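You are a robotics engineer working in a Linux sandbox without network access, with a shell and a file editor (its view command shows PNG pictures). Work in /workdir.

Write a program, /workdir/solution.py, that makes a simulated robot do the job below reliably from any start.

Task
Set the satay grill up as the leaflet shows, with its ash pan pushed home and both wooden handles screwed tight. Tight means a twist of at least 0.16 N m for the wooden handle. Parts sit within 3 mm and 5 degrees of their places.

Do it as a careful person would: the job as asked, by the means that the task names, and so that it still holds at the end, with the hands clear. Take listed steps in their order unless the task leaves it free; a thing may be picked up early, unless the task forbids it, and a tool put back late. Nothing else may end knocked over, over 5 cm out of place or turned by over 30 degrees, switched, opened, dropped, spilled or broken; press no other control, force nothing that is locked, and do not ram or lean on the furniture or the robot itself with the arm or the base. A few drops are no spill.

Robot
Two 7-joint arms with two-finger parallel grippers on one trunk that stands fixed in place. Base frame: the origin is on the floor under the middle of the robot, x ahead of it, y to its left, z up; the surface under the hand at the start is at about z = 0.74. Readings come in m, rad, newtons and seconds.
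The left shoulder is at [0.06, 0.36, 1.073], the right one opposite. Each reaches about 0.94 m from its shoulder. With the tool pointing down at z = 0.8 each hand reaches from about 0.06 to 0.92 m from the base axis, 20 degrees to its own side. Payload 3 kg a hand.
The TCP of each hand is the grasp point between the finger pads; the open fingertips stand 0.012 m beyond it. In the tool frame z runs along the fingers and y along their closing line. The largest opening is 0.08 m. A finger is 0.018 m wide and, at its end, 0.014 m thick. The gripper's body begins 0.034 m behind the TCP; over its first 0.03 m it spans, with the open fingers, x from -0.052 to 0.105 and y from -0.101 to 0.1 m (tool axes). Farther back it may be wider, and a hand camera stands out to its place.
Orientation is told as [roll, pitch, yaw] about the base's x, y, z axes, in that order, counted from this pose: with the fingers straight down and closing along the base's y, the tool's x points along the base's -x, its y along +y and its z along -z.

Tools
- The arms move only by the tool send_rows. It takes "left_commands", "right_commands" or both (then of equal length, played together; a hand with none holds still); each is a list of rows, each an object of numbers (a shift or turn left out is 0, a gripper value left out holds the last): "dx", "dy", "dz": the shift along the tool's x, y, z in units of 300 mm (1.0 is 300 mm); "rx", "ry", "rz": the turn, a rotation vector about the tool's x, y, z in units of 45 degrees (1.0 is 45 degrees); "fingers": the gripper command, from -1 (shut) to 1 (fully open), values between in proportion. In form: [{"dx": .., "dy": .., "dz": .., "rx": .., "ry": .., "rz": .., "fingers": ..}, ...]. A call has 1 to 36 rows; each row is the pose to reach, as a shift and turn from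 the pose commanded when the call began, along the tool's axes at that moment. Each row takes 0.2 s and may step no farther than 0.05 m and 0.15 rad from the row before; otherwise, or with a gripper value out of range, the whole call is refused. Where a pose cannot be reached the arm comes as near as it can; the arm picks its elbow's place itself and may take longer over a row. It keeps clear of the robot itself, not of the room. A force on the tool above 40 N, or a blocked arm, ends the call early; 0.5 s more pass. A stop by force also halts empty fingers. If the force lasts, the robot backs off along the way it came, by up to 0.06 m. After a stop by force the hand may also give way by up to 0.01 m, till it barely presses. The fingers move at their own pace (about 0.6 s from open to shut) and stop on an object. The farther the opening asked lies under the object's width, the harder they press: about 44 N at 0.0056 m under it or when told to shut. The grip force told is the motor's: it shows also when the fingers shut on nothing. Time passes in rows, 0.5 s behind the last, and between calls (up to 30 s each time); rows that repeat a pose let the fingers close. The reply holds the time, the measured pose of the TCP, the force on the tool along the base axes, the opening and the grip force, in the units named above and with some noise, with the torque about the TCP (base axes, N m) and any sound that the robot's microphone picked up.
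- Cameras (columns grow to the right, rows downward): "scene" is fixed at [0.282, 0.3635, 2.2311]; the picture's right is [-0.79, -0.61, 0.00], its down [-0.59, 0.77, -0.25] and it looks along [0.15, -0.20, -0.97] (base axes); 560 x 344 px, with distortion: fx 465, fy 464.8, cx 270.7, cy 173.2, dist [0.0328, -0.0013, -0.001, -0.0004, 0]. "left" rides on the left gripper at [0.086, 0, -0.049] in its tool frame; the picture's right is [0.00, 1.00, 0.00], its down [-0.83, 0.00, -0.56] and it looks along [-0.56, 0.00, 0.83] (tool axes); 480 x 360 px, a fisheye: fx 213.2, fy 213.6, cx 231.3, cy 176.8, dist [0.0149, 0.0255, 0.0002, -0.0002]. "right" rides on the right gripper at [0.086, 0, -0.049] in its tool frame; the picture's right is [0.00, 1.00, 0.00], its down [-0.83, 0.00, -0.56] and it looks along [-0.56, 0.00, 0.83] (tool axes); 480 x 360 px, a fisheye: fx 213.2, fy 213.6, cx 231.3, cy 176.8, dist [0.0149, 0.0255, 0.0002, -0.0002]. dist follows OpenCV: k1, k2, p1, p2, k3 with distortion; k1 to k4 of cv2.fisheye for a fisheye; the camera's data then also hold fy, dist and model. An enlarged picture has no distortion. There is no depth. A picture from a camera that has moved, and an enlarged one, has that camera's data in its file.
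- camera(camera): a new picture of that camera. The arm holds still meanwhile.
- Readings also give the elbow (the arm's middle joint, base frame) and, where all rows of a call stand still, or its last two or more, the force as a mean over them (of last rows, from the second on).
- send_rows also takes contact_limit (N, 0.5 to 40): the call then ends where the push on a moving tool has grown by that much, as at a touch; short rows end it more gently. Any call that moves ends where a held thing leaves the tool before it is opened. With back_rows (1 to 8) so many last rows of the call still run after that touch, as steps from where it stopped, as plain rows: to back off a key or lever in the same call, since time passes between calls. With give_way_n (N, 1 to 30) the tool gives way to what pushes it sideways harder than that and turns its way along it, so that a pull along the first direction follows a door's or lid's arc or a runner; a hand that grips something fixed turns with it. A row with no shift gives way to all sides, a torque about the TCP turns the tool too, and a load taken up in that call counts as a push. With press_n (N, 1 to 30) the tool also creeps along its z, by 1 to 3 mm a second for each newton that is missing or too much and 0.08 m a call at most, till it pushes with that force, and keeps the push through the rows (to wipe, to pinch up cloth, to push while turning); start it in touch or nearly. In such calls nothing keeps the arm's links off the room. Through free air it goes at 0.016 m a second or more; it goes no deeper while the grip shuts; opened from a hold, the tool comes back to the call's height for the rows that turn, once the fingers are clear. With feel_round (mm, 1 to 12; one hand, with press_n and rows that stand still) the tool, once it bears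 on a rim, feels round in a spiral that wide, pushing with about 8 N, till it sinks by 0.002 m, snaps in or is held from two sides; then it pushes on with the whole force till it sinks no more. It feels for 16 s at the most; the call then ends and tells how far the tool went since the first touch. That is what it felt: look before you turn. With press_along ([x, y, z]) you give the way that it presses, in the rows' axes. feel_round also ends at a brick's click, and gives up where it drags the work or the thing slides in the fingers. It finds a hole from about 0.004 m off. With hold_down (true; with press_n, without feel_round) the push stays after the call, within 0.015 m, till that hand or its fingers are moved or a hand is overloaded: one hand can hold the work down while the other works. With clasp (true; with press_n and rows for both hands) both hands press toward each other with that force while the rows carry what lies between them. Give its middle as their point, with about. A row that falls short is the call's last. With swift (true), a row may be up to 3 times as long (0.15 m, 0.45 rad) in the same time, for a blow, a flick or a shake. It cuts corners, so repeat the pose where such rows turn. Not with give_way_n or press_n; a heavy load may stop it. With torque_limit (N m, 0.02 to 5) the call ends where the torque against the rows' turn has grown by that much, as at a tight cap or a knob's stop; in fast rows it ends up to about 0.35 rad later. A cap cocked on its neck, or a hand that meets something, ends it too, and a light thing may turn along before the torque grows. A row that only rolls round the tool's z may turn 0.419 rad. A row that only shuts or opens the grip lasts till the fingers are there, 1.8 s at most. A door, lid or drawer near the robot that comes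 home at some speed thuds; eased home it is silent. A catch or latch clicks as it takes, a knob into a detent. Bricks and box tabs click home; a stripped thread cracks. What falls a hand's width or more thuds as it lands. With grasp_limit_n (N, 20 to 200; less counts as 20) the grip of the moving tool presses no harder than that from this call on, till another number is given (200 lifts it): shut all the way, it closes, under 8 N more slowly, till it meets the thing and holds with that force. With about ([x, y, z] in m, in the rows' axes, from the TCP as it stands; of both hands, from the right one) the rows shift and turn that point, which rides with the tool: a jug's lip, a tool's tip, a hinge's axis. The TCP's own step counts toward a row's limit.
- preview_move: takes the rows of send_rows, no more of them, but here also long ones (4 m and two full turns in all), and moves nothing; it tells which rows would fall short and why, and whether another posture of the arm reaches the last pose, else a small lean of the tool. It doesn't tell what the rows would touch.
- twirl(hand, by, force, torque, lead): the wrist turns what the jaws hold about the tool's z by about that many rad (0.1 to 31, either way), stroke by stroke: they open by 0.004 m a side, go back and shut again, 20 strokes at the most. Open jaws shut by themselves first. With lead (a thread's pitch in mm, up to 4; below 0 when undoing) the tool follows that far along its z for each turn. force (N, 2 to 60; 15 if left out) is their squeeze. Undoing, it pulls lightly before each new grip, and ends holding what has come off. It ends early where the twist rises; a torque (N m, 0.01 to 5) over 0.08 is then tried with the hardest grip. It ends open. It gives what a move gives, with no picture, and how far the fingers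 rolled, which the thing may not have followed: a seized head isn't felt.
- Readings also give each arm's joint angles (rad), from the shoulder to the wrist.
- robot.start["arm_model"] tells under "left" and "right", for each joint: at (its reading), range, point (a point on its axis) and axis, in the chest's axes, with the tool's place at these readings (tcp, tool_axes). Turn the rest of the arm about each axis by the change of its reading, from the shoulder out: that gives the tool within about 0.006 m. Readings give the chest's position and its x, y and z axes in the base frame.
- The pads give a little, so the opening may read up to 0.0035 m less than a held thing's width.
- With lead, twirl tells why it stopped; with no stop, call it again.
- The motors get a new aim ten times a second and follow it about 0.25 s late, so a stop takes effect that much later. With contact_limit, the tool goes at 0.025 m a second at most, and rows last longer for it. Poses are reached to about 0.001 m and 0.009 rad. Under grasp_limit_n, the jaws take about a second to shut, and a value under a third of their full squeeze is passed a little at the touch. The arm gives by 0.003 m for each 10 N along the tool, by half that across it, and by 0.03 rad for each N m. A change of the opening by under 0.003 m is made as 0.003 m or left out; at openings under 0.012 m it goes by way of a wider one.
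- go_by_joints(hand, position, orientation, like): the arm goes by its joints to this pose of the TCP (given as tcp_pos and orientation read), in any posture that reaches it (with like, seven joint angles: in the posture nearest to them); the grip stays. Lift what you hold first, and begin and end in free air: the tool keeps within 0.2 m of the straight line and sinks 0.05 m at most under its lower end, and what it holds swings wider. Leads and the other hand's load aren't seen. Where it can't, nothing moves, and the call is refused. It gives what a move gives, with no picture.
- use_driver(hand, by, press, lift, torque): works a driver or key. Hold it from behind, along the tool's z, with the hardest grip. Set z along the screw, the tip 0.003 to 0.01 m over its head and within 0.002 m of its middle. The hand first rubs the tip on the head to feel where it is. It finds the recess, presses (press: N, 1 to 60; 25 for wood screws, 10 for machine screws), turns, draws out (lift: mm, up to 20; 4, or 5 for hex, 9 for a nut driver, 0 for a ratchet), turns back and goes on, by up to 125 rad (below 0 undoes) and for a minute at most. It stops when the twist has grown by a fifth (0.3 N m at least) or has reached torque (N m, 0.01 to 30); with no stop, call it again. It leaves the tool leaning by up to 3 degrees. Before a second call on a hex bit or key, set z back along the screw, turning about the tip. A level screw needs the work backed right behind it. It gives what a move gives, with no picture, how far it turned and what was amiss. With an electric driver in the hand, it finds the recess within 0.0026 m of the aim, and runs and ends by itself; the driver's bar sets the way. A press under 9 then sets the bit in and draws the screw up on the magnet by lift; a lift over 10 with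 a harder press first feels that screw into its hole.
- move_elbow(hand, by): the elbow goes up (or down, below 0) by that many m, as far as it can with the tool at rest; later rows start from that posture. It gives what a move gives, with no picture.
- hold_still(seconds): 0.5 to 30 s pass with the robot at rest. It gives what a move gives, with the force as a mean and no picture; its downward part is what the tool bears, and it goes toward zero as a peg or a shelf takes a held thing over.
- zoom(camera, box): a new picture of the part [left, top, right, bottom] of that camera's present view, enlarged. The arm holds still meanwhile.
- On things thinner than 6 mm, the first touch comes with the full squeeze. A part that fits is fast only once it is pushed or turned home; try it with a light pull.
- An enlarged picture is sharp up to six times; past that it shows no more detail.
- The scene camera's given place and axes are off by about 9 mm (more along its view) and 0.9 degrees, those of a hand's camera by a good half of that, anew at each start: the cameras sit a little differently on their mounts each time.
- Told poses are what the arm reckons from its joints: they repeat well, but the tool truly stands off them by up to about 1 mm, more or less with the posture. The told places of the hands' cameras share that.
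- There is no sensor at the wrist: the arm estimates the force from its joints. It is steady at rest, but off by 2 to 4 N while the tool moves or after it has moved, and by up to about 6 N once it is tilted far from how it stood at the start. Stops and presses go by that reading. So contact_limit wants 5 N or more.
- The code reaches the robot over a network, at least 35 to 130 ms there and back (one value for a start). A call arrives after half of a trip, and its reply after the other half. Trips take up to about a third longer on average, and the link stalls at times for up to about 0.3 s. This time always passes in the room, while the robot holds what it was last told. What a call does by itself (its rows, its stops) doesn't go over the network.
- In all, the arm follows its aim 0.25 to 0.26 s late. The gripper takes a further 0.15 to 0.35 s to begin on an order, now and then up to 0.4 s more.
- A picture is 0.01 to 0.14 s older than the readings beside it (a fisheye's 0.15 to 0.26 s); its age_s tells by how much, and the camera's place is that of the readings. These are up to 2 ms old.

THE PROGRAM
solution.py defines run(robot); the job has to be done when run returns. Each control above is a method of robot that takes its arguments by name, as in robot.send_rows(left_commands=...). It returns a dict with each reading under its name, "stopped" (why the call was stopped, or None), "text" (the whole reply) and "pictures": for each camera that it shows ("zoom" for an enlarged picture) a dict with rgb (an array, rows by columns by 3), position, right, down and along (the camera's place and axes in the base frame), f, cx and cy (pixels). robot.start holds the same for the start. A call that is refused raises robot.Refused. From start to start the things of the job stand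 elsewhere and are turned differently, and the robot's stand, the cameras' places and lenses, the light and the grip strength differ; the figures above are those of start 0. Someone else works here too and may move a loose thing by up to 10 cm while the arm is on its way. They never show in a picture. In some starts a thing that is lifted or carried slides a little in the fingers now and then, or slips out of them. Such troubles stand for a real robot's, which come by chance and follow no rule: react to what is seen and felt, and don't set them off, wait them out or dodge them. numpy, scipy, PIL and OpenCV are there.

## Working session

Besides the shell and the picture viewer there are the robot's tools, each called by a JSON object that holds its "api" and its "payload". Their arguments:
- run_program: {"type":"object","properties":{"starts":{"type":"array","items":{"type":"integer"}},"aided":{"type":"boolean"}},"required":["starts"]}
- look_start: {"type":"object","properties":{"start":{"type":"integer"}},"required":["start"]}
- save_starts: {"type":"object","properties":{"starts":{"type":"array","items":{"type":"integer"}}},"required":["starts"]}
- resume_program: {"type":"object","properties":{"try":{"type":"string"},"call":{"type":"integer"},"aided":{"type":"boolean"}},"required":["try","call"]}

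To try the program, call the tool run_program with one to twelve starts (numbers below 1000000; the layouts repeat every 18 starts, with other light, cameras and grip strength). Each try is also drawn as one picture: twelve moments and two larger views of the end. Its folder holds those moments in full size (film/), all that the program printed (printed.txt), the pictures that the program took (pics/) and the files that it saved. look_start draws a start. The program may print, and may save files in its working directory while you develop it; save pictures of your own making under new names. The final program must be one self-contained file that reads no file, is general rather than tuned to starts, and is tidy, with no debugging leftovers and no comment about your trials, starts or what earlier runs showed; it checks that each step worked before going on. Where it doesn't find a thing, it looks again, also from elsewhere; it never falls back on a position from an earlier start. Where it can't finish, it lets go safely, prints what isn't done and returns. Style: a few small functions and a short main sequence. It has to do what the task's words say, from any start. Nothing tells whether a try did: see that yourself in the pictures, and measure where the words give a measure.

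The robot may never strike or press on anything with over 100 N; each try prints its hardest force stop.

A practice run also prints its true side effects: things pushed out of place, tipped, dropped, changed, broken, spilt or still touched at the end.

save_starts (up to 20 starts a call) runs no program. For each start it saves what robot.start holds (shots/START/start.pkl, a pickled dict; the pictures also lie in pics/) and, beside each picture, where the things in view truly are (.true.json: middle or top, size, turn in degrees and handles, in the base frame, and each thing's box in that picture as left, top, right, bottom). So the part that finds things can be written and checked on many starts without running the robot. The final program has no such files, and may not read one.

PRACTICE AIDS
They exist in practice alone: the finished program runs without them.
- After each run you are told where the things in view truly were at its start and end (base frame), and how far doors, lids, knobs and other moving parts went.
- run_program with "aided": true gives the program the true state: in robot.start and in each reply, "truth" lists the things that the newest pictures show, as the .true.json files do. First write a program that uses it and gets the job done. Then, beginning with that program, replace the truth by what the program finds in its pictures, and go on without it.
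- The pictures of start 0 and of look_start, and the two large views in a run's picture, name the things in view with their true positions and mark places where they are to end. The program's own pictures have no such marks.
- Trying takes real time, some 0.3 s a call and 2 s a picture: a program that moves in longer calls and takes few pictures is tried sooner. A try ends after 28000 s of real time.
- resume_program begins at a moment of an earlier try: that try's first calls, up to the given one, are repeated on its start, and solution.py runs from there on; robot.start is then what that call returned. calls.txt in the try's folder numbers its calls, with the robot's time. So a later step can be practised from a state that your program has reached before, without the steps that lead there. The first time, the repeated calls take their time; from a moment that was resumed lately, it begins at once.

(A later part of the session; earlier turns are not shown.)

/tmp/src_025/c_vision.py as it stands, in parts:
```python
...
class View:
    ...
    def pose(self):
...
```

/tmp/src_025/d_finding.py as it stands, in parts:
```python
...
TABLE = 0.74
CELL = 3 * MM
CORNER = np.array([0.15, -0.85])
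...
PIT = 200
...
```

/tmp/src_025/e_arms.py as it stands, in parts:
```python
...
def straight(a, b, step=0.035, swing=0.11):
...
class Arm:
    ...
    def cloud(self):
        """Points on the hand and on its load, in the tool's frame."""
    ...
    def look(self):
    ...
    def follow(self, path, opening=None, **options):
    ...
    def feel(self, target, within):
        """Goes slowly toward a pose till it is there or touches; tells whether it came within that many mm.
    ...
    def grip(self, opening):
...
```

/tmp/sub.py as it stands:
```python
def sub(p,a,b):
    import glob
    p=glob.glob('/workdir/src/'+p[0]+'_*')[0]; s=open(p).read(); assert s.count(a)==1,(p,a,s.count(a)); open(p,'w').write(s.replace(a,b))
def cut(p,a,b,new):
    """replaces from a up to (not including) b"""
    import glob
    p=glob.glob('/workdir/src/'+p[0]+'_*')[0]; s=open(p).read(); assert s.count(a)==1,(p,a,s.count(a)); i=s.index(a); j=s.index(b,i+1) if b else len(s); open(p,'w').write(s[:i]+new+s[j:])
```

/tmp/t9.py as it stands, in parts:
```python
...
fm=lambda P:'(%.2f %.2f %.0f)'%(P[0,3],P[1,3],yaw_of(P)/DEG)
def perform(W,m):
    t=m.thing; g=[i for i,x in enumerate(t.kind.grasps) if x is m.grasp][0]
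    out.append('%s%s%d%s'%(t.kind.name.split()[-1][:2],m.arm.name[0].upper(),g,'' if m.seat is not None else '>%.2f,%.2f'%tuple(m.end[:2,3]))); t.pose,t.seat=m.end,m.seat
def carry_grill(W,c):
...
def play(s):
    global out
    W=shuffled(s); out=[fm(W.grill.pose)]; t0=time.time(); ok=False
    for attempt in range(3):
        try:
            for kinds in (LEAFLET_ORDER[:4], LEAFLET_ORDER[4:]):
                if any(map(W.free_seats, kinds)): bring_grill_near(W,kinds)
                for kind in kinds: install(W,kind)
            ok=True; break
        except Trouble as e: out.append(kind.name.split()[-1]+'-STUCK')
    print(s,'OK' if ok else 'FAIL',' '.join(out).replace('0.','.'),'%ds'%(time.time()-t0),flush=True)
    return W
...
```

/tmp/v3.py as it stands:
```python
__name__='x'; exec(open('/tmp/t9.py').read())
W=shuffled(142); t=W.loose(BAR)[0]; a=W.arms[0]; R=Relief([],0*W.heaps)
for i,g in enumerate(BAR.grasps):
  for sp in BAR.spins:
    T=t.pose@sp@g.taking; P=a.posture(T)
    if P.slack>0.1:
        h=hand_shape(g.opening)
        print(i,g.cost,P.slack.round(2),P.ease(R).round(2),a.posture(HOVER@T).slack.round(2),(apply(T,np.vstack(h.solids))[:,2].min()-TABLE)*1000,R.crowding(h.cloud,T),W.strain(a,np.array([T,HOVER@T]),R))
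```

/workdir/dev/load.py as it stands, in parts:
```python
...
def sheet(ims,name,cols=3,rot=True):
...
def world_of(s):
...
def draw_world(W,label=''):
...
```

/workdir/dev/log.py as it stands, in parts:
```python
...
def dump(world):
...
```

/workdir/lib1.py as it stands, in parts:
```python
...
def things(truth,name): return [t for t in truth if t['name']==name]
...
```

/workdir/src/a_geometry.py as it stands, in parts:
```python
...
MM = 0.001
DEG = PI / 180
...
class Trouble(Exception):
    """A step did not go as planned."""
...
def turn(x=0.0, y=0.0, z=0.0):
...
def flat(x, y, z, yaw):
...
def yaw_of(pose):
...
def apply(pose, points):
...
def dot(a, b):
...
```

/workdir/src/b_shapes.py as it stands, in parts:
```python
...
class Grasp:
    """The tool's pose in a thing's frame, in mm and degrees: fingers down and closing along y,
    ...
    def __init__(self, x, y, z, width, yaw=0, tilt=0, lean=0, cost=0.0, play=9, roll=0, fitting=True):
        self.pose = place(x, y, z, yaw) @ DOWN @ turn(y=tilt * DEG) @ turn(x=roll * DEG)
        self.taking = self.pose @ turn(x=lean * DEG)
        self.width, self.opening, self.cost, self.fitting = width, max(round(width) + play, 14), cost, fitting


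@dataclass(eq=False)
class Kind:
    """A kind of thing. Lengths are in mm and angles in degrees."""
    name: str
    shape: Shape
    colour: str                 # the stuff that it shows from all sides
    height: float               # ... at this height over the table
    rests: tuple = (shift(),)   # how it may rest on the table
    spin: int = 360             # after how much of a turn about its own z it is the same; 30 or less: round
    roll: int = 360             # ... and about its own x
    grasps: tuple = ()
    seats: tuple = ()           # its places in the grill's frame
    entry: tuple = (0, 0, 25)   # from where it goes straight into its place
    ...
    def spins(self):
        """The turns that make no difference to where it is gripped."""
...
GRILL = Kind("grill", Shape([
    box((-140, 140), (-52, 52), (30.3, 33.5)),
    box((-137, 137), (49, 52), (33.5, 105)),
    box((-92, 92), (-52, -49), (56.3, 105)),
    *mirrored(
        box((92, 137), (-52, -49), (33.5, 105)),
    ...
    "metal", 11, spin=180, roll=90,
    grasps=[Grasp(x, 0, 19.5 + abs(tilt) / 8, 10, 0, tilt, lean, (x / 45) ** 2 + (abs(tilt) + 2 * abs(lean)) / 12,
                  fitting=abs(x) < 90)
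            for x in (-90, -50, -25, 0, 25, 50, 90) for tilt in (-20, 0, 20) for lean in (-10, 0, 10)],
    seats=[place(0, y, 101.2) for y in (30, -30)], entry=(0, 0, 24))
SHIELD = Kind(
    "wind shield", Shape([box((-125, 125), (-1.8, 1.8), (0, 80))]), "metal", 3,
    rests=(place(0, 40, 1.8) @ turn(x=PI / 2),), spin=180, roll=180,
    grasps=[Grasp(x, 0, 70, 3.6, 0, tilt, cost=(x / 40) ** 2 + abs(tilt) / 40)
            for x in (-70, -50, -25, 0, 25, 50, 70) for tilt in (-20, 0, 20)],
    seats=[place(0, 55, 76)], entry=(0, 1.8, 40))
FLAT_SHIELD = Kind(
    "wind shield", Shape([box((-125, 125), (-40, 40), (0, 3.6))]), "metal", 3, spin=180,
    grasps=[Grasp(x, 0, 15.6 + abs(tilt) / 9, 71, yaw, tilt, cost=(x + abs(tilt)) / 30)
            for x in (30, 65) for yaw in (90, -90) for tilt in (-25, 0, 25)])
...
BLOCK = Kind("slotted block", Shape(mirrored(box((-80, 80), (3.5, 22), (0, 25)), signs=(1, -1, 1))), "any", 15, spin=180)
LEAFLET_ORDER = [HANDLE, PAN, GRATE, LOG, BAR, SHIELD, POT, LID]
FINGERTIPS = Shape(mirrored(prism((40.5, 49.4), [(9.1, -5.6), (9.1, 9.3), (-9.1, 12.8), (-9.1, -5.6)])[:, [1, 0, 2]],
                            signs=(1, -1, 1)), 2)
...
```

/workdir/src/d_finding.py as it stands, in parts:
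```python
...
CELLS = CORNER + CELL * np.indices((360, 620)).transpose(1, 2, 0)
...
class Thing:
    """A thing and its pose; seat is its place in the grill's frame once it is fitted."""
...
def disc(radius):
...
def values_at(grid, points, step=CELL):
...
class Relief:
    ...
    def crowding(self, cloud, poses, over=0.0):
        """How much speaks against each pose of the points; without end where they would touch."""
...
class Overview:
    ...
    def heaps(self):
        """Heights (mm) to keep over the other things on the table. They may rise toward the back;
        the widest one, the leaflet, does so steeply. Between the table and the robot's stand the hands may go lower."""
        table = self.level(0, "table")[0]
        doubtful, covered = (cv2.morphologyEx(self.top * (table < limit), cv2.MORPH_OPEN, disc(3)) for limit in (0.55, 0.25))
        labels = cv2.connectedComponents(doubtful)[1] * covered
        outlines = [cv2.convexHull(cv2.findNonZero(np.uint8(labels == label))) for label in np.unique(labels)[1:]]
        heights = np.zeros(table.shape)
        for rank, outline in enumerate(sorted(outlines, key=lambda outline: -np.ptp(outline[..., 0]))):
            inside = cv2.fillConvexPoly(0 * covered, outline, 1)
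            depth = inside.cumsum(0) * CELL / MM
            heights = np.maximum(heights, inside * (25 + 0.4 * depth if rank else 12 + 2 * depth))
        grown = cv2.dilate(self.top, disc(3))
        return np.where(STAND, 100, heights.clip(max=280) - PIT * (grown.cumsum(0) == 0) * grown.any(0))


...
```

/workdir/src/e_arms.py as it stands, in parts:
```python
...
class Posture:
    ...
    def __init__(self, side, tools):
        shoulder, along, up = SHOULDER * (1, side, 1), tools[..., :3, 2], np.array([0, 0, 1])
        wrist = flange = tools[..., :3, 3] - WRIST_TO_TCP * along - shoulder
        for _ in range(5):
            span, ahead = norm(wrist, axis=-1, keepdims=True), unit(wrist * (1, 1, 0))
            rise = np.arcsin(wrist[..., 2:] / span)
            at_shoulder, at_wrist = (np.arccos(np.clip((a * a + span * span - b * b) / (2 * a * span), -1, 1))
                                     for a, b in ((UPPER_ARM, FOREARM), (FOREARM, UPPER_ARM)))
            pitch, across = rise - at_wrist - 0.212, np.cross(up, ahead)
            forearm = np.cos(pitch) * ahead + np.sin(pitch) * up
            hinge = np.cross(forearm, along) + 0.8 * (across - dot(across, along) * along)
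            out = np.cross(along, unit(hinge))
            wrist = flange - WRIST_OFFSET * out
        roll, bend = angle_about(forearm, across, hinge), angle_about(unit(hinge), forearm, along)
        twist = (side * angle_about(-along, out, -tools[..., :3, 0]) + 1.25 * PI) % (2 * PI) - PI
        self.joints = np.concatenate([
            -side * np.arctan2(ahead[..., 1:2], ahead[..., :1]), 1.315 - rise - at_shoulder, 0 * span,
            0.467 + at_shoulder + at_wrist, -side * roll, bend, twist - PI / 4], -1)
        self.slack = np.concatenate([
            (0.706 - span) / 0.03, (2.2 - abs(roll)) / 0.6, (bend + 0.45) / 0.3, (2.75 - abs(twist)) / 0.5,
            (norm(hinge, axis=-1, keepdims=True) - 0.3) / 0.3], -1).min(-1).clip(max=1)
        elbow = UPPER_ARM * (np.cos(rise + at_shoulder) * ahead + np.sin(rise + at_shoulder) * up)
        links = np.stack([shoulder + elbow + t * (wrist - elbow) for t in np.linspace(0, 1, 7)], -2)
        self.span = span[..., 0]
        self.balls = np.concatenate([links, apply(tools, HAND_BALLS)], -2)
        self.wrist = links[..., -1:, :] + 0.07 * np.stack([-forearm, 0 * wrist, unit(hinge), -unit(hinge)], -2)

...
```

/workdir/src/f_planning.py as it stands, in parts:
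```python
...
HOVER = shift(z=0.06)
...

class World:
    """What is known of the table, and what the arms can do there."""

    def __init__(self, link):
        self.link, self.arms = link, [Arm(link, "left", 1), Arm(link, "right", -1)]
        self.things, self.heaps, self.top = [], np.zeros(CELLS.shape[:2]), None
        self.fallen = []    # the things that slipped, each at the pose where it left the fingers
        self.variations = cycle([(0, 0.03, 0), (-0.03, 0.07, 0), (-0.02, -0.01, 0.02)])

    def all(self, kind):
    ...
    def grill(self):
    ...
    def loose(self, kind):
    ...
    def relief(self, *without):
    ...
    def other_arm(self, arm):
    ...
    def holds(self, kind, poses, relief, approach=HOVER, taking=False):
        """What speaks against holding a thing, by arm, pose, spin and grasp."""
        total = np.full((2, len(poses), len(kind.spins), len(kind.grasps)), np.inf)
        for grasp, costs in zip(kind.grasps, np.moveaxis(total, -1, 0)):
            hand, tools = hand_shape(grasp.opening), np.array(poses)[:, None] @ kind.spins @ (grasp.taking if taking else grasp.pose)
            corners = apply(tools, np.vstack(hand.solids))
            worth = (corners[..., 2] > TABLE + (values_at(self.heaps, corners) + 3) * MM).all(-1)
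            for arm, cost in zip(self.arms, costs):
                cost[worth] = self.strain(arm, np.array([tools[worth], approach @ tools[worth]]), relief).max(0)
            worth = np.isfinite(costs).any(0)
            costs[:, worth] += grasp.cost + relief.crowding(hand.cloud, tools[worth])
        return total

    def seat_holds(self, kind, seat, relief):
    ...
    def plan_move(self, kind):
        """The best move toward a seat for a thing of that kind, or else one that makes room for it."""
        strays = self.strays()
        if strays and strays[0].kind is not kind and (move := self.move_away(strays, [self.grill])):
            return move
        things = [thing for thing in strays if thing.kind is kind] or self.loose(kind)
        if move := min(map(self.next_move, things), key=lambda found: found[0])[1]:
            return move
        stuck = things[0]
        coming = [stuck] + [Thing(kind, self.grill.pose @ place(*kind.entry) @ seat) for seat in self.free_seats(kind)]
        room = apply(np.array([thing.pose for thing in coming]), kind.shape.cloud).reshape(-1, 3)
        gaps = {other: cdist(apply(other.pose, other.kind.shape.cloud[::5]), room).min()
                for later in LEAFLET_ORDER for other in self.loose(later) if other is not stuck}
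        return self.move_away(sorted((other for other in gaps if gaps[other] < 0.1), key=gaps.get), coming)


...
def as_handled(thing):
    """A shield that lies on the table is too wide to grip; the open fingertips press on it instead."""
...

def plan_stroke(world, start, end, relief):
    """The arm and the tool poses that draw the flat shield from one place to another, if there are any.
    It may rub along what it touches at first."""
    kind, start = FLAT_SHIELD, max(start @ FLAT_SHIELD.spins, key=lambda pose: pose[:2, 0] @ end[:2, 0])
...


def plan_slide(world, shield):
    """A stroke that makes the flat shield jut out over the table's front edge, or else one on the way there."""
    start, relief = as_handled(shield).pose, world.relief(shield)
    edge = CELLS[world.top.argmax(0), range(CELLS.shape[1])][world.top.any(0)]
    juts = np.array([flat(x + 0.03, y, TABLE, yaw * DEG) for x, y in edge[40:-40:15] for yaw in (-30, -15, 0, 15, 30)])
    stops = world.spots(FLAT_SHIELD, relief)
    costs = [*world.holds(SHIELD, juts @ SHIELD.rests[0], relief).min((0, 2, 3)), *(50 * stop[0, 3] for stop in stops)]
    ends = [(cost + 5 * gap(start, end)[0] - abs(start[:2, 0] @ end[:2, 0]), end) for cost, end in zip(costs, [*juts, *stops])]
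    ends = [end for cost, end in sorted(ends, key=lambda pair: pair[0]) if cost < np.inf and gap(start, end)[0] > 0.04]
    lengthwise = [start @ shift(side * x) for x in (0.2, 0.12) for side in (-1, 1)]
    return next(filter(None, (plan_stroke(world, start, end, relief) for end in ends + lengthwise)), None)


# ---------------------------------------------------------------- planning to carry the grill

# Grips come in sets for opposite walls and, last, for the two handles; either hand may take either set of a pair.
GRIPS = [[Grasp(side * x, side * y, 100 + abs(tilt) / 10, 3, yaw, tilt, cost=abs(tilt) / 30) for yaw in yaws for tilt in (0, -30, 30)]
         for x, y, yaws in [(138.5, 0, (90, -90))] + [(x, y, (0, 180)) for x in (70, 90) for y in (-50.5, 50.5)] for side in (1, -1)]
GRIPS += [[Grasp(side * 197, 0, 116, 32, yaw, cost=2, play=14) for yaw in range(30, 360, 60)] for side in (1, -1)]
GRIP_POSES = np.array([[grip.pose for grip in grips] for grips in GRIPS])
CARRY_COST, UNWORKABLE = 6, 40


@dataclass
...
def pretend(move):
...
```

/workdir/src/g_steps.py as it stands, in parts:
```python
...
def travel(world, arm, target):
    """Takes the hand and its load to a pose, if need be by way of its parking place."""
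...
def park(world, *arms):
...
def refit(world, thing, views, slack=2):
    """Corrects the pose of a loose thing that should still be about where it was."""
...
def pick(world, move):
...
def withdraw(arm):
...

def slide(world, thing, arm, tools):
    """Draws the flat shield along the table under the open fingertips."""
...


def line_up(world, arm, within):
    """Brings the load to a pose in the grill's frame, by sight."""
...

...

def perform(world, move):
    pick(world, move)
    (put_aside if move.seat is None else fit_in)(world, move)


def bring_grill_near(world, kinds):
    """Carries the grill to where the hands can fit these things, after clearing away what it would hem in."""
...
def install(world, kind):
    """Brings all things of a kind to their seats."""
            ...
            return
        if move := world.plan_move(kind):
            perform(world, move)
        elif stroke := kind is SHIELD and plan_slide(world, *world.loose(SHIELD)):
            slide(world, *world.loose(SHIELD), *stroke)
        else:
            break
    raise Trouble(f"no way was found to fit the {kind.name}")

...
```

```bash
cd /workdir && cat >> dev/load.py <<'EOF'
def with_stand(W):
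    grown=cv2.dilate(W.top,disc(3)); W.heaps=np.where(STAND,100,W.heaps.clip(0)-PIT*(grown.cumsum(0)==0)*grown.any(0)); return W
EOF
sed -i 's/W=shuffled(s); out=/W=with_stand(shuffled(s)); out=/' /tmp/t9.py
cat > /tmp/u7.py <<'EOF'
__name__='x'; exec(open('/tmp/t9.py').read())
import os
K={k.name:k for k in LEAFLET_ORDER+[GRILL,BLOCK]}
def before_shield(s):
    global out
    f=f'/tmp/bs_{s}.pkl'; W=with_stand(world_of(s)); out=[]
    if not os.path.exists(f):
        for kinds in (LEAFLET_ORDER[:4], LEAFLET_ORDER[4:]):
            bring_grill_near(W,kinds)
            for kind in kinds:
                if kind in LEAFLET_ORDER[:5]: install(W,kind)
        pickle.dump([(t.kind.name,t.pose,None if t.seat is None else [i for i,x in enumerate(t.kind.seats) if x is t.seat][0]) for t in W.things],open(f,'wb'))
    W.things=[Thing(K[n],p,None if k is None else K[n].seats[k]) for n,p,k in pickle.load(open(f,'rb'))]; return W
def slide(W,sh,a,T):
    sh.pose=T[-1]@inv(T[0])@as_handled(sh).pose@SHIELD.rests[0]; out.append('slide%s%s'%(a.name[0].upper(),fm(as_handled(sh).pose)))
def flat_case(n):
    r=np.random.default_rng(n); W=before_shield(n%18); sh=W.loose(SHIELD)[0]; R=W.relief(sh); a,b=sh.middle,W.grill.pose[:3,3]
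    for _ in range(500):
        p=a+r.uniform(0,0.8)*(b-a)+r.normal(size=3)*0.04; P=flat(*p[:2],TABLE,yaw_of(sh.pose)+r.normal()*0.5)
        if R.crowding(FLAT_SHIELD.shape.cloud,P,4*MM)[0]<np.inf and values_at(W.top,apply(P,FLAT_SHIELD.shape.cloud)).all(): break
    else: return None
    sh.pose=P@SHIELD.rests[0]; return W
def go(n):
    global out
    W=flat_case(n)
    if W is None: return print(n,'no place')
    sh=W.loose(SHIELD)[0]; out=['edge %.2f'%(CORNER[0]+CELL*np.flatnonzero(W.top.any(1))[0]),fm(as_handled(sh).pose)]; t0=time.time(); ok=False; ims.append(draw_world(W,n))
    for attempt in range(2):
        try:
            bring_grill_near(W,LEAFLET_ORDER[4:]); install(W,SHIELD); ok=True; break
        except Trouble: out.append('STUCK')
    ims.append(draw_world(W,n))
    print(n,'OK' if ok else 'FAIL',' '.join(out).replace('0.','.').replace('x3 ','x'),'%ds'%(time.time()-t0),flush=True)
ims=[]
if sys.argv[0].endswith('u7.py'):
    for n in sys.argv[1:]: go(int(n))
    sheet(ims[:12],'pics/u7_%s.png'%sys.argv[1],4,False)
EOF
cat > /tmp/par.sh <<'EOF'
cd /workdir; export OMP_NUM_THREADS=1 OPENBLAS_NUM_THREADS=1; P=$1; shift; A=(); B=(); i=0; for s in "$@"; do if ((i++ % 2)); then A+=($s); else B+=($s); fi; done
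(python $P "${A[@]}" > /tmp/o_c.txt 2>&1 &  python $P "${B[@]}" > /tmp/o_d.txt 2>&1; wait); cat /tmp/o_c.txt /tmp/o_d.txt | sort -n
EOF
timeout 570 bash /tmp/par.sh /tmp/u7.py $(seq 0 17) || cat /tmp/o_c.txt /tmp/o_d.txt
```

```text
1 FAIL edge .38 (.65 .33 171) xxxxxxxxxxslideL(.50 .30 -120) slideL(.45 .30 -90) slideL(.45 .25 -90) slideL(.45 .20 -90) slideL(.45 .15 -90) slideL(.45 .10 -90) slideL(.45 .05 -90) slideL(.45 -.00 -90) slideR(.45 -.05 -90) slideR(.45 -.10 -90) STUCK xxxxxxxxxxslideR(.45 -.15 -90) liR1>.45,-.45 slideR(.45 -.20 -90) slideR(.45 -.25 -90) liR1>.45,-.50 poR1>.55,-.50 liR1>.60,-.45 slideR(.45 -.30 -90) poR1>.45,-.00 liR1>.60,-.50 STUCK 28s
3 FAIL edge .38 (.58 .49 134) xxxxxxxxxxslideL(.45 .50 90) slideL(.45 .45 90) slideL(.45 .40 90) slideL(.45 .35 90) slideL(.45 .30 90) slideL(.45 .25 90) slideL(.45 .20 90) slideL(.45 .15 90) slideL(.45 .10 90) poR1>.45,-.35 STUCK xxxxxxxxxxslideL(.45 .05 90) slideL(.45 -.00 90) slideR(.45 -.05 90) slideR(.45 -.10 90) slideR(.45 -.15 90) poR1>.45,-.50 slideR(.45 -.20 90) slideR(.45 -.25 90) liR1>.55,-.50 poR1>.60,-.45 STUCK 34s
5 OK edge .47 (.78 .38 7) xxxxxxxxxxslideL(.50 .33 30) shL1 8s
7 FAIL edge .43 (.65 .45 8) xxxxxxxxxxslideL(.50 .35 90) slideL(.50 .30 90) slideL(.50 .25 90) slideL(.50 .20 90) slideL(.50 .15 90) poR1>.50,-.35 slideL(.50 .10 90) slideL(.50 .05 90) slideL(.50 -.00 90) slideR(.50 -.05 90) STUCK xxxxxxxxxxliR1>.50,-.45 slideR(.50 -.10 90) slideR(.50 -.15 90) poR1>.55,-.50 slideR(.50 -.20 90) liR1>.60,-.45 slideR(.50 -.25 90) liR1>.50,-.00 liL1>.50,.35 poR1>.60,-.50 STUCK 46s
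Traceback (most recent call last):
  File "/tmp/u7.py", line 36, in <module>
    for n in sys.argv[1:]: go(int(n))
                           ~~^^^^^^^^
  File "/tmp/u7.py", line 25, in go
    W=flat_case(n)
  File "/tmp/u7.py", line 17, in flat_case
    r=np.random.default_rng(n); W=before_shield(n%18); sh=W.loose(SHIELD)[0]; R=W.relief(sh); a,b=sh.middle,W.grill.pose[:3,3]
                                  ~~~~~~~~~~~~~^^^^^^
  File "/tmp/u7.py", line 11, in before_shield
    if kind in LEAFLET_ORDER[:5]: install(W,kind)
                                  ~~~~~~~^^^^^^^^
  File "<string>", line 1753, in install
x.Trouble: no way was found to fit the ash pan
0 FAIL edge .43 (.69 .43 165) xxxxxxxxxxslideL(.75 .35 120) slideL(.75 .30 90) slideL(.75 .25 90) slideL(.75 .20 90) slideL(.75 .15 90) slideL(.75 .10 90) slideL(.75 .05 90) slideR(.60 -.45 0) slideR(.55 -.40 60) liR1>.50,-.15 STUCK xxxxxxxxxxslideR(.50 -.40 90) slideR(.50 -.35 90) liR1>.65,-.15 slideR(.50 -.40 90) slideR(.50 -.35 90) slideR(.50 -.40 90) slideR(.50 -.35 90) slideR(.50 -.40 90) slideR(.50 -.35 90) slideR(.50 -.40 90) STUCK 30s
2 OK edge .47 (.71 .47 0) xxxxxxxxxxslideL(.50 .43 30) shL1 9s
4 OK edge .42 (.67 .47 170) xxxxxxxxxxslideL(.46 .48 -150) shL1 10s
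6 FAIL edge .38 (.60 .43 40) xxxxxxxxxxslideL(.45 .20 90) slideL(.45 .15 90) slideL(.45 .10 90) poR1>.45,-.35 slideL(.45 .05 90) slideL(.45 -.00 90) slideR(.45 -.05 90) slideR(.45 -.10 90) poR1>.50,-.50 slideR(.45 -.15 90) STUCK xxxxxxxxxxslideR(.45 -.20 90) liR1>.55,-.45 slideR(.45 -.25 90) liR1>.45,-.00 liL1>.45,.35 poR1>.55,-.50 slideR(.45 -.30 90) poR1>.45,-.00 slideR(.45 -.35 90) slideR(.45 -.40 90) STUCK 43s
8 OK edge .43 (.72 .52 155) xxxxxxxxxxslideL(.46 .48 -150) shL1 10s
10 OK edge .53 (.68 .36 0) xxxxxxxxxxslideL(.55 .33 30) shL1 7s
12 FAIL edge .38 (.54 .45 -171) xxxxxxxxxxslideL(.45 .35 -90) slideL(.45 .30 -90) slideL(.45 .25 -90) slideL(.45 .20 -90) poR1>.45,-.35 slideL(.45 .15 -90) slideL(.45 .10 -90) slideL(.45 .05 -90) slideL(.45 -.00 -90) slideR(.45 -.05 -90) STUCK xxxxxxxxxxslideR(.45 -.10 -90) liR1>.45,-.45 slideR(.45 -.15 -90) poR1>.55,-.40 slideR(.45 -.20 -90) poR1>.55,-.45 slideR(.45 -.25 -90) liR1>.45,.05 poR1>.60,-.45 slideR(.45 -.30 -90) STUCK 36s
14 FAIL edge .38 (.70 .29 -172) xxxxxxxxxxslideL(.45 .30 -90) slideL(.45 .25 -90) slideL(.45 .20 -90) slideL(.45 .15 -90) slideL(.45 .10 -90) slideL(.45 .05 -90) slideL(.45 -.00 -90) poR1>.45,-.35 slideR(.45 -.05 -90) slideR(.45 -.10 -90) STUCK xxxxxxxxxxslideR(.45 -.15 -90) poR1>.45,-.45 slideR(.45 -.20 -90) liR1>.50,-.50 slideR(.45 -.25 -90) poR1>.60,-.45 slideR(.45 -.30 -90) liR1>.45,-.00 poR1>.60,-.50 slideR(.45 -.35 -90) STUCK 36s
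```

```bash
cd /workdir && sed -i 's/np.where(STAND, 100,/np.where(STAND, 15,/' src/d_finding.py && sed -i 's/np.where(STAND,100,/np.where(STAND,15,/' dev/load.py && cat > /tmp/u8.py <<'EOF'
__name__='x'; exec(open('/tmp/t9.py').read())
for s in range(18):
    W=world_of(s); r=np.flatnonzero(W.top.any(1)); c=np.flatnonzero(W.top.any(0)); b=W.all(BLOCK)[0].pose
    print(s,'x %.2f %.2f y %.2f %.2f'%(CORNER[0]+CELL*r[0],CORNER[0]+CELL*r[-1],CORNER[1]+CELL*c[0],CORNER[1]+CELL*c[-1]),fm(b),end=' | ')
print()
W=world_of(0); W.things=[]
for edge in (0.33,0.38,0.43):
    W.top=((CELLS[...,0]>edge)&(CELLS[...,1]<0.8)&(CELLS[...,1]>-0.55)).astype(np.uint8); W.heaps=0*W.heaps; with_stand(W); R=W.relief()
    print('edge',edge); ys=np.arange(-0.1,0.75,0.05); print('     ',' '.join('%4.2f'%y for y in ys).replace('-0','-'))
    for yaw in (-60,-45,-30,-15,0,15,30,45,60):
        J=np.array([flat(edge+0.03,y,TABLE,yaw*DEG) for y in ys]); c=W.holds(SHIELD,J@SHIELD.rests[0],R).min((0,2,3))
        print('%4d '%yaw,' '.join('%4.1f'%x if x<99 else '   .' for x in c))
EOF
python /tmp/u8.py
```

```text
0 x 0.43 1.11 y -0.55 0.75 (0.62 0.55 157) | 1 x 0.38 1.06 y -0.60 0.69 (0.56 0.50 145) | 2 x 0.47 1.16 y -0.50 0.79 (0.70 0.58 12) | 3 x 0.38 1.06 y -0.59 0.69 (0.68 0.50 147) | 4 x 0.42 1.11 y -0.50 0.79 (0.68 0.60 163) | 5 x 0.47 1.16 y -0.60 0.69 (0.75 0.48 7) | 6 x 0.38 1.06 y -0.60 0.69 (0.52 0.49 24) | 7 x 0.43 1.11 y -0.54 0.74 (0.60 0.54 9) | 8 x 0.43 1.11 y -0.50 0.80 (0.72 0.61 164) | 9 x 0.32 1.01 y -0.60 0.69 (0.46 0.48 169) | 10 x 0.53 1.21 y -0.60 0.69 (0.73 0.47 4) | 11 x 0.47 1.16 y -0.55 0.74 (0.68 0.53 169) | 12 x 0.38 1.06 y -0.49 0.79 (0.53 0.58 160) | 13 x 0.43 1.11 y -0.55 0.75 (0.64 0.55 156) | 14 x 0.38 1.06 y -0.65 0.64 (0.68 0.45 177) | 15 x 0.42 1.11 y -0.55 0.75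 (0.71 0.55 167) | 16 x 0.38 1.06 y -0.59 0.69 (0.65 0.49 11) | 17 x 0.32 1.01 y -0.44 0.84 (0.48 0.64 171) | 
edge 0.33
      -.10 -.05 0.00 0.05 0.10 0.15 0.20 0.25 0.30 0.35 0.40 0.45 0.50 0.55 0.60 0.65 0.70
 -60     .    .    .    .    .    .    .    .    .    .    .    .    .    .  7.2  4.5  4.5
 -45     .    .    .    .    .    .    .    .    .    .    .    .    .    .    .    .  6.0
 -30     .    .    .    .    .    .    .    .    .    .    .    .    .    .    .    .    .
 -15     .    .    .    .    .    .    .    .    .    .    .    .    .    .    .    .    .
   0     .    .    .    .    .    .    .    .    .    .    .    .    .    .    .    .    .
  15     .    .    .    .    .    .    .    .    .    .    .    .    .    .    .    .    .
  30     .    .    .    .    .    .    .    .    .    .    .    .    .    .    .    .    .
  45     .    .    .    .    .    .    .    .    .    .    .    .    .    .  3.3  3.9    .
  60     .    .    .    .    .    .    .    .    .    .    .    .    .    .  4.2  3.7  4.0
edge 0.38
      -.10 -.05 0.00 0.05 0.10 0.15 0.20 0.25 0.30 0.35 0.40 0.45 0.50 0.55 0.60 0.65 0.70
 -60     .    .    .    .    .    .    .    .    .    .    .    .    .    .  8.3  5.4  5.3
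 -45     .    .    .    .    .    .    .    .    .    .    .    .    .    .    .    .    .
 -30     .    .    .    .    .    .    .    .    .    .    .    .    .    .    .    .    .
 -15     .    .    .    .    .    .    .    .    .    .    .    .    .    .    .    .    .
   0     .    .    .    .    .    .    .    .    .    .    .    .    .    .    .    .    .
  15     .    .    .    .    .    .    .    .    .    .    .  6.7  6.8    .    .    .    .
  30     .    .    .    .    .    .    .    .    .    .    .  6.2  3.2  3.2    .    .    .
  45     .    .    .    .    .    .    .    .    .    .    .    .  4.7  3.5  3.7  3.8    .
  60     .    .    .    .    .    .    .    .    .    .    .    .  5.0  4.7  4.2  4.1  4.1
edge 0.43
      -.10 -.05 0.00 0.05 0.10 0.15 0.20 0.25 0.30 0.35 0.40 0.45 0.50 0.55 0.60 0.65 0.70
 -60     .    .    .    .    .    .    .    .    .    .    .    .    .    .    .    .  6.3
 -45     .    .    .    .    .  8.6  8.1  7.6  7.2  7.5  8.0  8.5  9.1    .    .    .    .
 -30     .    .    .    .    .    .    .    .    .    .    .    .    .    .    .    .    .
 -15     .    .    .    .    .    .    .    .    .    .    .    .    .    .    .    .    .
   0     .    .    .    .    .    .    .    .    .    .    .    .    .    .    .    .    .
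  15     .    .    .    .    .    .    .    .    .    .  4.0  3.7  3.8    .    .    .    .
  30     .    .    .    .    .    .    .    .    .  3.6  3.8  3.5  3.6  3.3    .    .    .
  45     .    .    .    .    .    .  8.3  7.6  7.1  6.8  6.7  4.9  3.6  3.3  3.7  3.8    .
  60     .    .    .    .    .    .    .    .    .    .    .  4.9  4.8  4.4  4.2  4.3  4.3
```

```bash
cd /workdir && cat > /tmp/e4.py <<'EOF'
exec(open('/tmp/sub.py').read())
sub('b','self.taking = self.pose @ turn(x=lean * DEG)','self.taking = turn(x=lean * DEG) @ self.pose')
sub('b','''            for x in (-70, -50, -25, 0, 25, 50, 70) for tilt in (-20, 0, 20)],
''','''            for x in (-50, -25, 0, 25, 50) for tilt in (-20, 0, 20)]
    + [Grasp(x, 0, 70, 3.6, 0, tilt, lean, cost=(x / 40) ** 2 + 1, play=76)
       for x in (-70, -55, 55, 70) for tilt in (-20, 0, 20) for lean in (-22, 22)],
''')
sub('f','''            worth = (corners[..., 2] > TABLE + (values_at(self.heaps, corners) + 3) * MM).all(-1)
''','''            worth = (corners[..., 2] > TABLE + (values_at(self.heaps, corners) + 3) * MM).all(-1) & (tools[..., 2, 2] < 0.1)
''')
sub('e','''            (norm(hinge, axis=-1, keepdims=True) - 0.3) / 0.3], -1).min(-1).clip(max=1)''','''            (norm(hinge, axis=-1, keepdims=True) - 0.3) / 0.3, (dot(wrist, ahead) - 0.17) / 0.05], -1).min(-1).clip(max=1)''')
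cut('f','def plan_slide(world, shield):','# ---------------------------------------------------------------- planning to carry','''def plan_slide(world, shield):
    """The next stroke on the flat shield's way to jut out over the table's front edge, where a finger gets under it."""
    start, relief = as_handled(shield).pose, world.relief(shield)
    edge = CELLS[world.top.argmax(0), range(CELLS.shape[1])][world.top.any(0)][25:-25:13]
    poses = np.array([flat(x + inward, y, TABLE, yaw * DEG) for inward in np.arange(0.028, 0.45, 0.04)
                      for x, y in edge for yaw in range(0, 180, 15)])
    poses = poses[relief.crowding(FLAT_SHIELD.shape.cloud[::5], poses, 4 * MM) <= 1]
    poses = np.array([start, *poses[world.holds(FLAT_SHIELD, poses, relief).min((0, 2, 3)) < np.inf]])
    seat = world.seat_holds(SHIELD, SHIELD.seats[0], relief).min((1, 2), keepdims=True)
    finish = (world.holds(SHIELD, poses @ SHIELD.rests[0], relief, taking=True) + seat).min((0, 2, 3))
    marks = np.c_[poses[:, :2, 3], 0.12 * poses[:, 0, 0] * poses[:, :2, 0]]
    steps = cdist(marks, marks)
    steps[1:, 1:] *= steps[1:, 1:] < 0.06
    costs, previous = dijkstra(steps * (steps < 0.1), indices=0, return_predecessors=True)
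    stop = 1 + np.argmin((10 * costs + finish)[1:])
    while stop > 0 and finish[1:].min() < np.inf:
        if stroke := plan_stroke(world, start, poses[stop], relief):
            return stroke
        stop = previous[stop]
    return None


''')
EOF
python /tmp/e4.py; sed -i 's/c=W.holds(SHIELD,J@SHIELD.rests\[0\],R)/c=W.holds(SHIELD,J@SHIELD.rests[0],R,taking=True)/; s/ys=np.arange(-0.1,0.75,0.05)/ys=np.arange(-0.4,0.75,0.06)/' /tmp/u8.py; python /tmp/u8.py | tail -n +2; python /tmp/v3.py
```

```text
edge 0.33
      -.40 -.34 -.28 -.22 -.16 -.10 -.04 0.02 0.08 0.14 0.20 0.26 0.32 0.38 0.44 0.50 0.56 0.62 0.68 0.74
 -60     .    .    .    .    .    .    .    .    .    .    .    .    .    .    .    .    .  4.3  3.7  3.3
 -45     .    .    .    .    .    .    .    .    .    .    .    .    .    .    .    .    .    .    .  6.3
 -30   4.0  3.0  3.1  3.7  3.8  3.3  3.3  3.2  3.1  3.1  3.1  3.0  3.0  3.0  3.1  3.7  3.8    .    .    .
 -15     .  3.0  3.6  5.0  5.1  3.3  3.3  3.2  3.1  3.1  3.0  3.0  3.0  3.0  3.6  5.0  5.1    .    .    .
   0   4.0  4.0  4.0  4.0  4.1  4.1  4.2  4.2  4.1  4.1  4.1  4.0  4.0  4.0  4.5  4.6  4.1  4.1    .    .
  15   3.0  3.0  3.0  3.0  3.1  3.1  3.2  3.2  3.3  4.7  5.3  4.1  3.0  3.0  3.0  3.0  3.1  3.1    .    .
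  30   3.0  3.0  3.0  3.0  3.1  3.1  3.2  3.2  3.3  4.4  3.8  3.3  3.0  3.0  3.0  3.0  3.0  3.0  4.1    .
  45     .    .    .    .    .    .    .    .    .    .    .    .    .    .    .  3.0  3.0  3.0  3.0    .
  60     .    .    .    .    .    .    .    .    .    .    .    .    .    .    .    .  3.3  3.3  3.0  3.0
edge 0.38
      -.40 -.34 -.28 -.22 -.16 -.10 -.04 0.02 0.08 0.14 0.20 0.26 0.32 0.38 0.44 0.50 0.56 0.62 0.68 0.74
 -60   3.3  4.4  3.6  3.6  3.5  3.5  3.4  3.4  3.3  3.3  3.3  3.3  3.3  4.4    .    .    .  6.2  4.6  4.0
 -45   3.0  3.0  3.2  3.3  3.3  3.2  3.2  3.1  3.1  3.0  3.0  3.0  3.0  3.0  3.2  4.5    .    .    .    .
 -30   3.3  3.0  3.0  3.0  3.3  3.2  3.2  3.1  3.1  3.0  3.0  3.0  3.0  3.0  3.0  3.0  3.5  4.7    .    .
 -15   7.1  3.3  3.3  3.3  3.6  3.6  3.5  3.5  3.4  3.4  3.3  3.3  3.3  3.3  3.3  3.3  4.3    .    .    .
   0   4.1  4.2  4.2  4.2  4.3  4.3  4.4  4.4  4.3  4.3  4.2  4.2  4.2  4.2  4.1  4.2  4.3  5.3    .    .
  15   3.3  3.3  3.3  3.3  3.4  3.4  3.4  3.5  3.6  3.6  3.5  3.3  3.3  3.3  3.3  3.3  3.4  3.4    .    .
  30   3.0  3.0  3.0  3.0  3.0  3.0  3.1  3.1  3.2  3.3  3.0  3.0  3.0  3.0  3.0  3.0  3.0  3.0  4.1    .
  45   3.0  3.0  3.0  3.0  3.0  3.0  3.1  3.1  3.2  3.3  3.3  3.5  3.0  3.0  3.0  3.0  3.0  3.0  3.0    .
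  60   4.8  3.5  3.3  3.3  3.3  3.3  3.3  3.4  3.4  3.5  3.6  3.6  4.8  3.5  3.3  3.3  3.3  3.3  3.3  3.4
edge 0.43
      -.40 -.34 -.28 -.22 -.16 -.10 -.04 0.02 0.08 0.14 0.20 0.26 0.32 0.38 0.44 0.50 0.56 0.62 0.68 0.74
 -60   3.4  4.2  3.7  3.6  3.5  3.4  3.4  3.4  3.3  3.3  3.3  3.3  3.4  4.2    .    .    .    .  5.3  4.3
 -45   3.0  3.0  3.2  3.3  3.2  3.2  3.1  3.1  3.0  3.0  3.0  3.0  3.0  3.0  3.2  4.2    .    .    .    .
 -30   3.3  3.0  3.0  3.0  3.3  3.2  3.2  3.1  3.1  3.0  3.0  3.0  3.0  3.0  3.0  3.0  3.3  4.0  5.0    .
 -15   7.2  3.0  3.0  3.0  3.6  3.6  3.3  3.2  3.2  3.1  3.1  3.1  3.0  3.0  3.0  3.0  3.6  4.8    .    .
   0   4.2  4.2  4.2  4.2  4.3  4.3  4.4  4.4  4.3  4.3  4.3  4.2  4.2  4.2  4.2  4.2  4.3  5.3    .    .
  15   3.0  3.0  3.0  3.1  3.1  3.2  3.2  3.3  3.3  3.6  3.1  3.0  3.0  3.0  3.0  3.1  3.1  3.2    .    .
  30   3.0  3.0  3.0  3.0  3.0  3.1  3.1  3.1  3.2  3.3  3.0  3.0  3.0  3.0  3.0  3.0  3.0  3.1  4.1    .
  45   3.0  3.0  3.0  3.0  3.0  3.0  3.1  3.1  3.1  3.2  3.3  3.4  3.0  3.0  3.0  3.0  3.0  3.0  3.1    .
  60   4.7  3.5  3.3  3.3  3.3  3.3  3.4  3.4  3.4  3.4  3.5  3.6  4.7  3.5  3.3  3.3  3.3  3.3  3.4  3.5
2 7.333333333333334 0.4 0.4 0.7 3.1065624287309745 [0.] [1.56153424 0.73378815]
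5 5.666666666666667 0.18 0.18 0.46 3.1316777947517638 [0.] [2.49377469 1.36918135]
11 4.567901234567902 0.2 0.2 0.51 3.1065624287309745 [0.] [2.38739475 1.19791614]
51 4.567901234567902 0.2 0.2 0.51 3.1065624287309745 [0.] [2.38739475 1.19791614]
57 5.666666666666667 0.18 0.18 0.37 3.1316777947517638 [0.] [2.49377469 1.6845428 ]
60 7.333333333333334 0.4 0.4 0.7 3.1065624287309745 [0.] [1.56153424 0.73378815]
```

```bash
cd /workdir && python - <<'EOF'
exec(open('/tmp/sub.py').read())
sub('b','''    grasps=[Grasp(x, 0, 19.5 + abs(tilt) / 8, 10, 0, tilt, lean, (x / 45) ** 2 + (abs(tilt) + 2 * abs(lean)) / 12,
                  fitting=abs(x) < 90)
''','''    grasps=[Grasp(x, 0, 19.5 + abs(tilt) / 8 + abs(lean) / 20, 10, 0, tilt, lean,
                  cost=(x / 45) ** 2 + (abs(tilt) + 2 * abs(lean)) / 12, fitting=abs(x) < 90)
''')
EOF
rm -f /tmp/bs_*.pkl; timeout 575 bash /tmp/par.sh /tmp/u7.py $(seq 0 17) || cat /tmp/o_c.txt /tmp/o_d.txt
```

```text
                                           ~~~~~~~^^^^^^^^^^
                                           ~~~~~~~^^^^^^^^^^
                           ~~^^^^^^^^
                           ~~^^^^^^^^
    bring_grill_near(W,LEAFLET_ORDER[4:]); install(W,SHIELD); ok=True; break
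    bring_grill_near(W,LEAFLET_ORDER[4:]); install(W,SHIELD); ok=True; break
    for n in sys.argv[1:]: go(int(n))
    for n in sys.argv[1:]: go(int(n))
  File "/tmp/u7.py", line 30, in go
  File "/tmp/u7.py", line 30, in go
  File "/tmp/u7.py", line 36, in <module>
  File "/tmp/u7.py", line 36, in <module>
  File "<string>", line 1245, in plan_slide
  File "<string>", line 1245, in plan_slide
  File "<string>", line 1760, in install
  File "<string>", line 1760, in install
Traceback (most recent call last):
Traceback (most recent call last):
ValueError: operands could not be broadcast together with shapes (1287,) (1287,2) 
ValueError: operands could not be broadcast together with shapes (1404,) (1404,2) 
```

```bash
cd /workdir && sed -i 's/0.12 \* poses\[:, 0, 0\] \* poses/0.12 * poses[:, :1, 0] * poses/' src/f_planning.py;  timeout 575 bash /tmp/par.sh /tmp/u7.py $(seq 0 17) || cat /tmp/o_c.txt /tmp/o_d.txt
```

```text
0 OK edge .43 (.69 .42 165) xxxxxxxxxxslideL(.53 .46 165) slideL(.45 .46 165) shL23 25s
1 FAIL edge .38 (.65 .33 171) xxxxxxxxxxSTUCK xxxxxxxxxxSTUCK 31s
2 OK edge .47 (.71 .47 0) xxxxxxxxxxslideL(.50 .43 30) shL0 16s
3 OK edge .38 (.58 .49 134) xxxxxxxxxxslideL(.41 .49 150) shL28 18s
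4 OK edge .42 (.67 .47 170) xxxxxxxxxxslideL(.45 .52 -150) shL0 19s
5 FAIL edge .47 (.78 .38 7) xxxxxxxxxxslideL(.58 .37 15) STUCK xxxxxxxxxxSTUCK 36s
6 OK edge .38 (.60 .43 40) xxxxxxxxxxslideL(.49 .37 30) slideL(.41 .37 15) shL24 24s
7 OK edge .43 (.65 .45 8) xxxxxxxxxxslideL(.45 .43 15) shL24 17s
8 OK edge .43 (.72 .52 155) xxxxxxxxxxslideL(.45 .52 -150) shL0 16s
9 OK edge .32 (.60 .32 -167) xxxxxxxxxxslideL(.36 .34 -165) shL24 13s
10 OK edge .53 (.68 .36 0) xxxxxxxxxxslideL(.55 .30 -30) shL0 11s
11 OK edge .47 (.69 .43 158) xxxxxxxxxxslideL(.50 .43 -150) shL0 12s
12 OK edge .38 (.54 .45 -171) xxxxxxxxxxslideL(.41 .44 -165) shL24 18s
13 OK edge .43 (.59 .28 -166) xxxxxxxxxxslideL(.45 .27 -165) shL24 14s
14 OK edge .38 (.70 .29 -172) xxxxxxxxxxslideL(.41 .29 -165) shL24 15s
15 FAIL edge .42 (.71 .37 173) xxxxxxxxxxSTUCK xxxxxxxxxxSTUCK 33s
16 OK edge .38 (.68 .29 -37) xxxxxxxxxxslideL(.53 .34 -15) slideL(.41 .34 -15) shL23 18s
17 OK edge .32 (.49 .46 164) xxxxxxxxxxslideL(.35 .45 -165) shL24 16s
```

```bash
cd /workdir && cat > /tmp/e5.py <<'EOF'
exec(open('/tmp/sub.py').read())
sub('f','''class World:
''','''@dataclass
class Stroke:
    """One hand draws a thing along the table to the end pose, with the tool at these poses."""
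    thing: Thing
    arm: Arm
    tools: np.ndarray
    end: np.ndarray
    seat = None


class World:
''')
sub('f','''        stuck = things[0]
''','''        stuck = things[0]
        if as_handled(stuck) is not stuck and (stroke := plan_slide(self, stuck)):
            return stroke
''')
cut('f','def plan_stroke(world, start, end, relief):','def plan_slide','''def plan_stroke(world, shield, end, relief):
    """The stroke that draws the flat shield straight to a place, if there is one. It may rub along what it touches at first."""
    kind, start = FLAT_SHIELD, max(as_handled(shield).pose @ FLAT_SHIELD.spins, key=lambda pose: pose[:2, 0] @ end[:2, 0])
    path = np.array([start, *straight(start, end, 0.015, 0.06)])
    overlaps = (values_at(relief.floors[0], apply(path, kind.shape.cloud), MM) > 3).sum(1)
    if (overlaps > 2 * np.minimum.accumulate(overlaps)).any():
        return None
    presses = kind.spins[:, None] @ [grasp.pose for grasp in kind.grasps]
    borne = values_at(world.top, apply(end @ presses, FINGERTIPS.cloud)).all(-1)
    costs = np.where(borne, world.holds(kind, path, relief).max(1), np.inf)
    arm, spin, grasp = np.unravel_index(costs.argmin(), costs.shape)
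    return Stroke(shield, world.arms[arm], path @ presses[spin, grasp], end @ SHIELD.rests[0]) if costs.min() < np.inf else None


''')
sub('f','plan_stroke(world, start, poses[stop], relief)','plan_stroke(world, shield, poses[stop], relief)')
cut('g','def slide(world, thing, arm, tools):','def line_up','''def slide(world, stroke):
    """Draws the flat shield along the table under the open fingertips."""
    thing, arm, tools = stroke.thing, stroke.arm, stroke.tools
    park(world, world.other_arm(arm))
    arm.grip(0.08)
    travel(world, arm, HOVER @ tools[0])
    refit(world, thing, [arm.look()])
    if not arm.feel(tools[0], 3):
        raise Trouble(f"the hand met something on its way to the {thing.kind.name}")
    arm.follow(tools, press_n=7)
    thing.pose = stroke.end
    withdraw(arm)
    refit(world, thing, [arm.look()], 10)


''')
sub('g','''def perform(world, move):
    pick(world, move)
''','''def perform(world, move):
    if isinstance(move, Stroke):
        return slide(world, move)
    pick(world, move)
''')
sub('g','''        if move := world.plan_move(kind):
            perform(world, move)
        elif stroke := kind is SHIELD and plan_slide(world, *world.loose(SHIELD)):
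            slide(world, *world.loose(SHIELD), *stroke)
        else:
            break
''','''        if not (move := world.plan_move(kind)):
            break
        perform(world, move)
''')
EOF
python /tmp/e5.py; python - <<'EOF'
s=open('/tmp/t9.py').read()
s=s.replace("def perform(W,m):\n","def perform(W,m):\n    if isinstance(m,Stroke): pretend(m); return out.append('slide%s%s'%(m.arm.name[0].upper(),fm(as_handled(m.thing).pose)))\n")
open('/tmp/t9.py','w').write(s)
EOF
cat > /tmp/v5.py <<'EOF'
import sys; exec(open('/tmp/u7.py').read())
ims=[draw_world(flat_case(int(n)),n)[60:,:330].repeat(2,0).repeat(2,1) for n in sys.argv[1:]]; sheet(ims,'pics/u7.png',2,False)
EOF
python /tmp/v5.py 1 5 15 0; timeout 500 bash /tmp/par.sh /tmp/u7.py 1 5 15 0 || cat /tmp/o_c.txt /tmp/o_d.txt
```

```text
0 OK edge .43 (.69 .42 165) slideL(.53 .46 165) slideL(.45 .46 165) shL23 31s
1 OK edge .38 (.65 .33 171) xC(.70 .05 -100)-197 slideL(.40 .34 165) shL23 25s
5 FAIL edge .47 (.78 .38 7) xxxxxxxxxxslideL(.58 .37 15) STUCK xxxxxxxxxxSTUCK 163s
15 OK edge .42 (.71 .37 173) xC(.73 .10 -90)-197 slideL(.45 .38 165) shL23 24s
```

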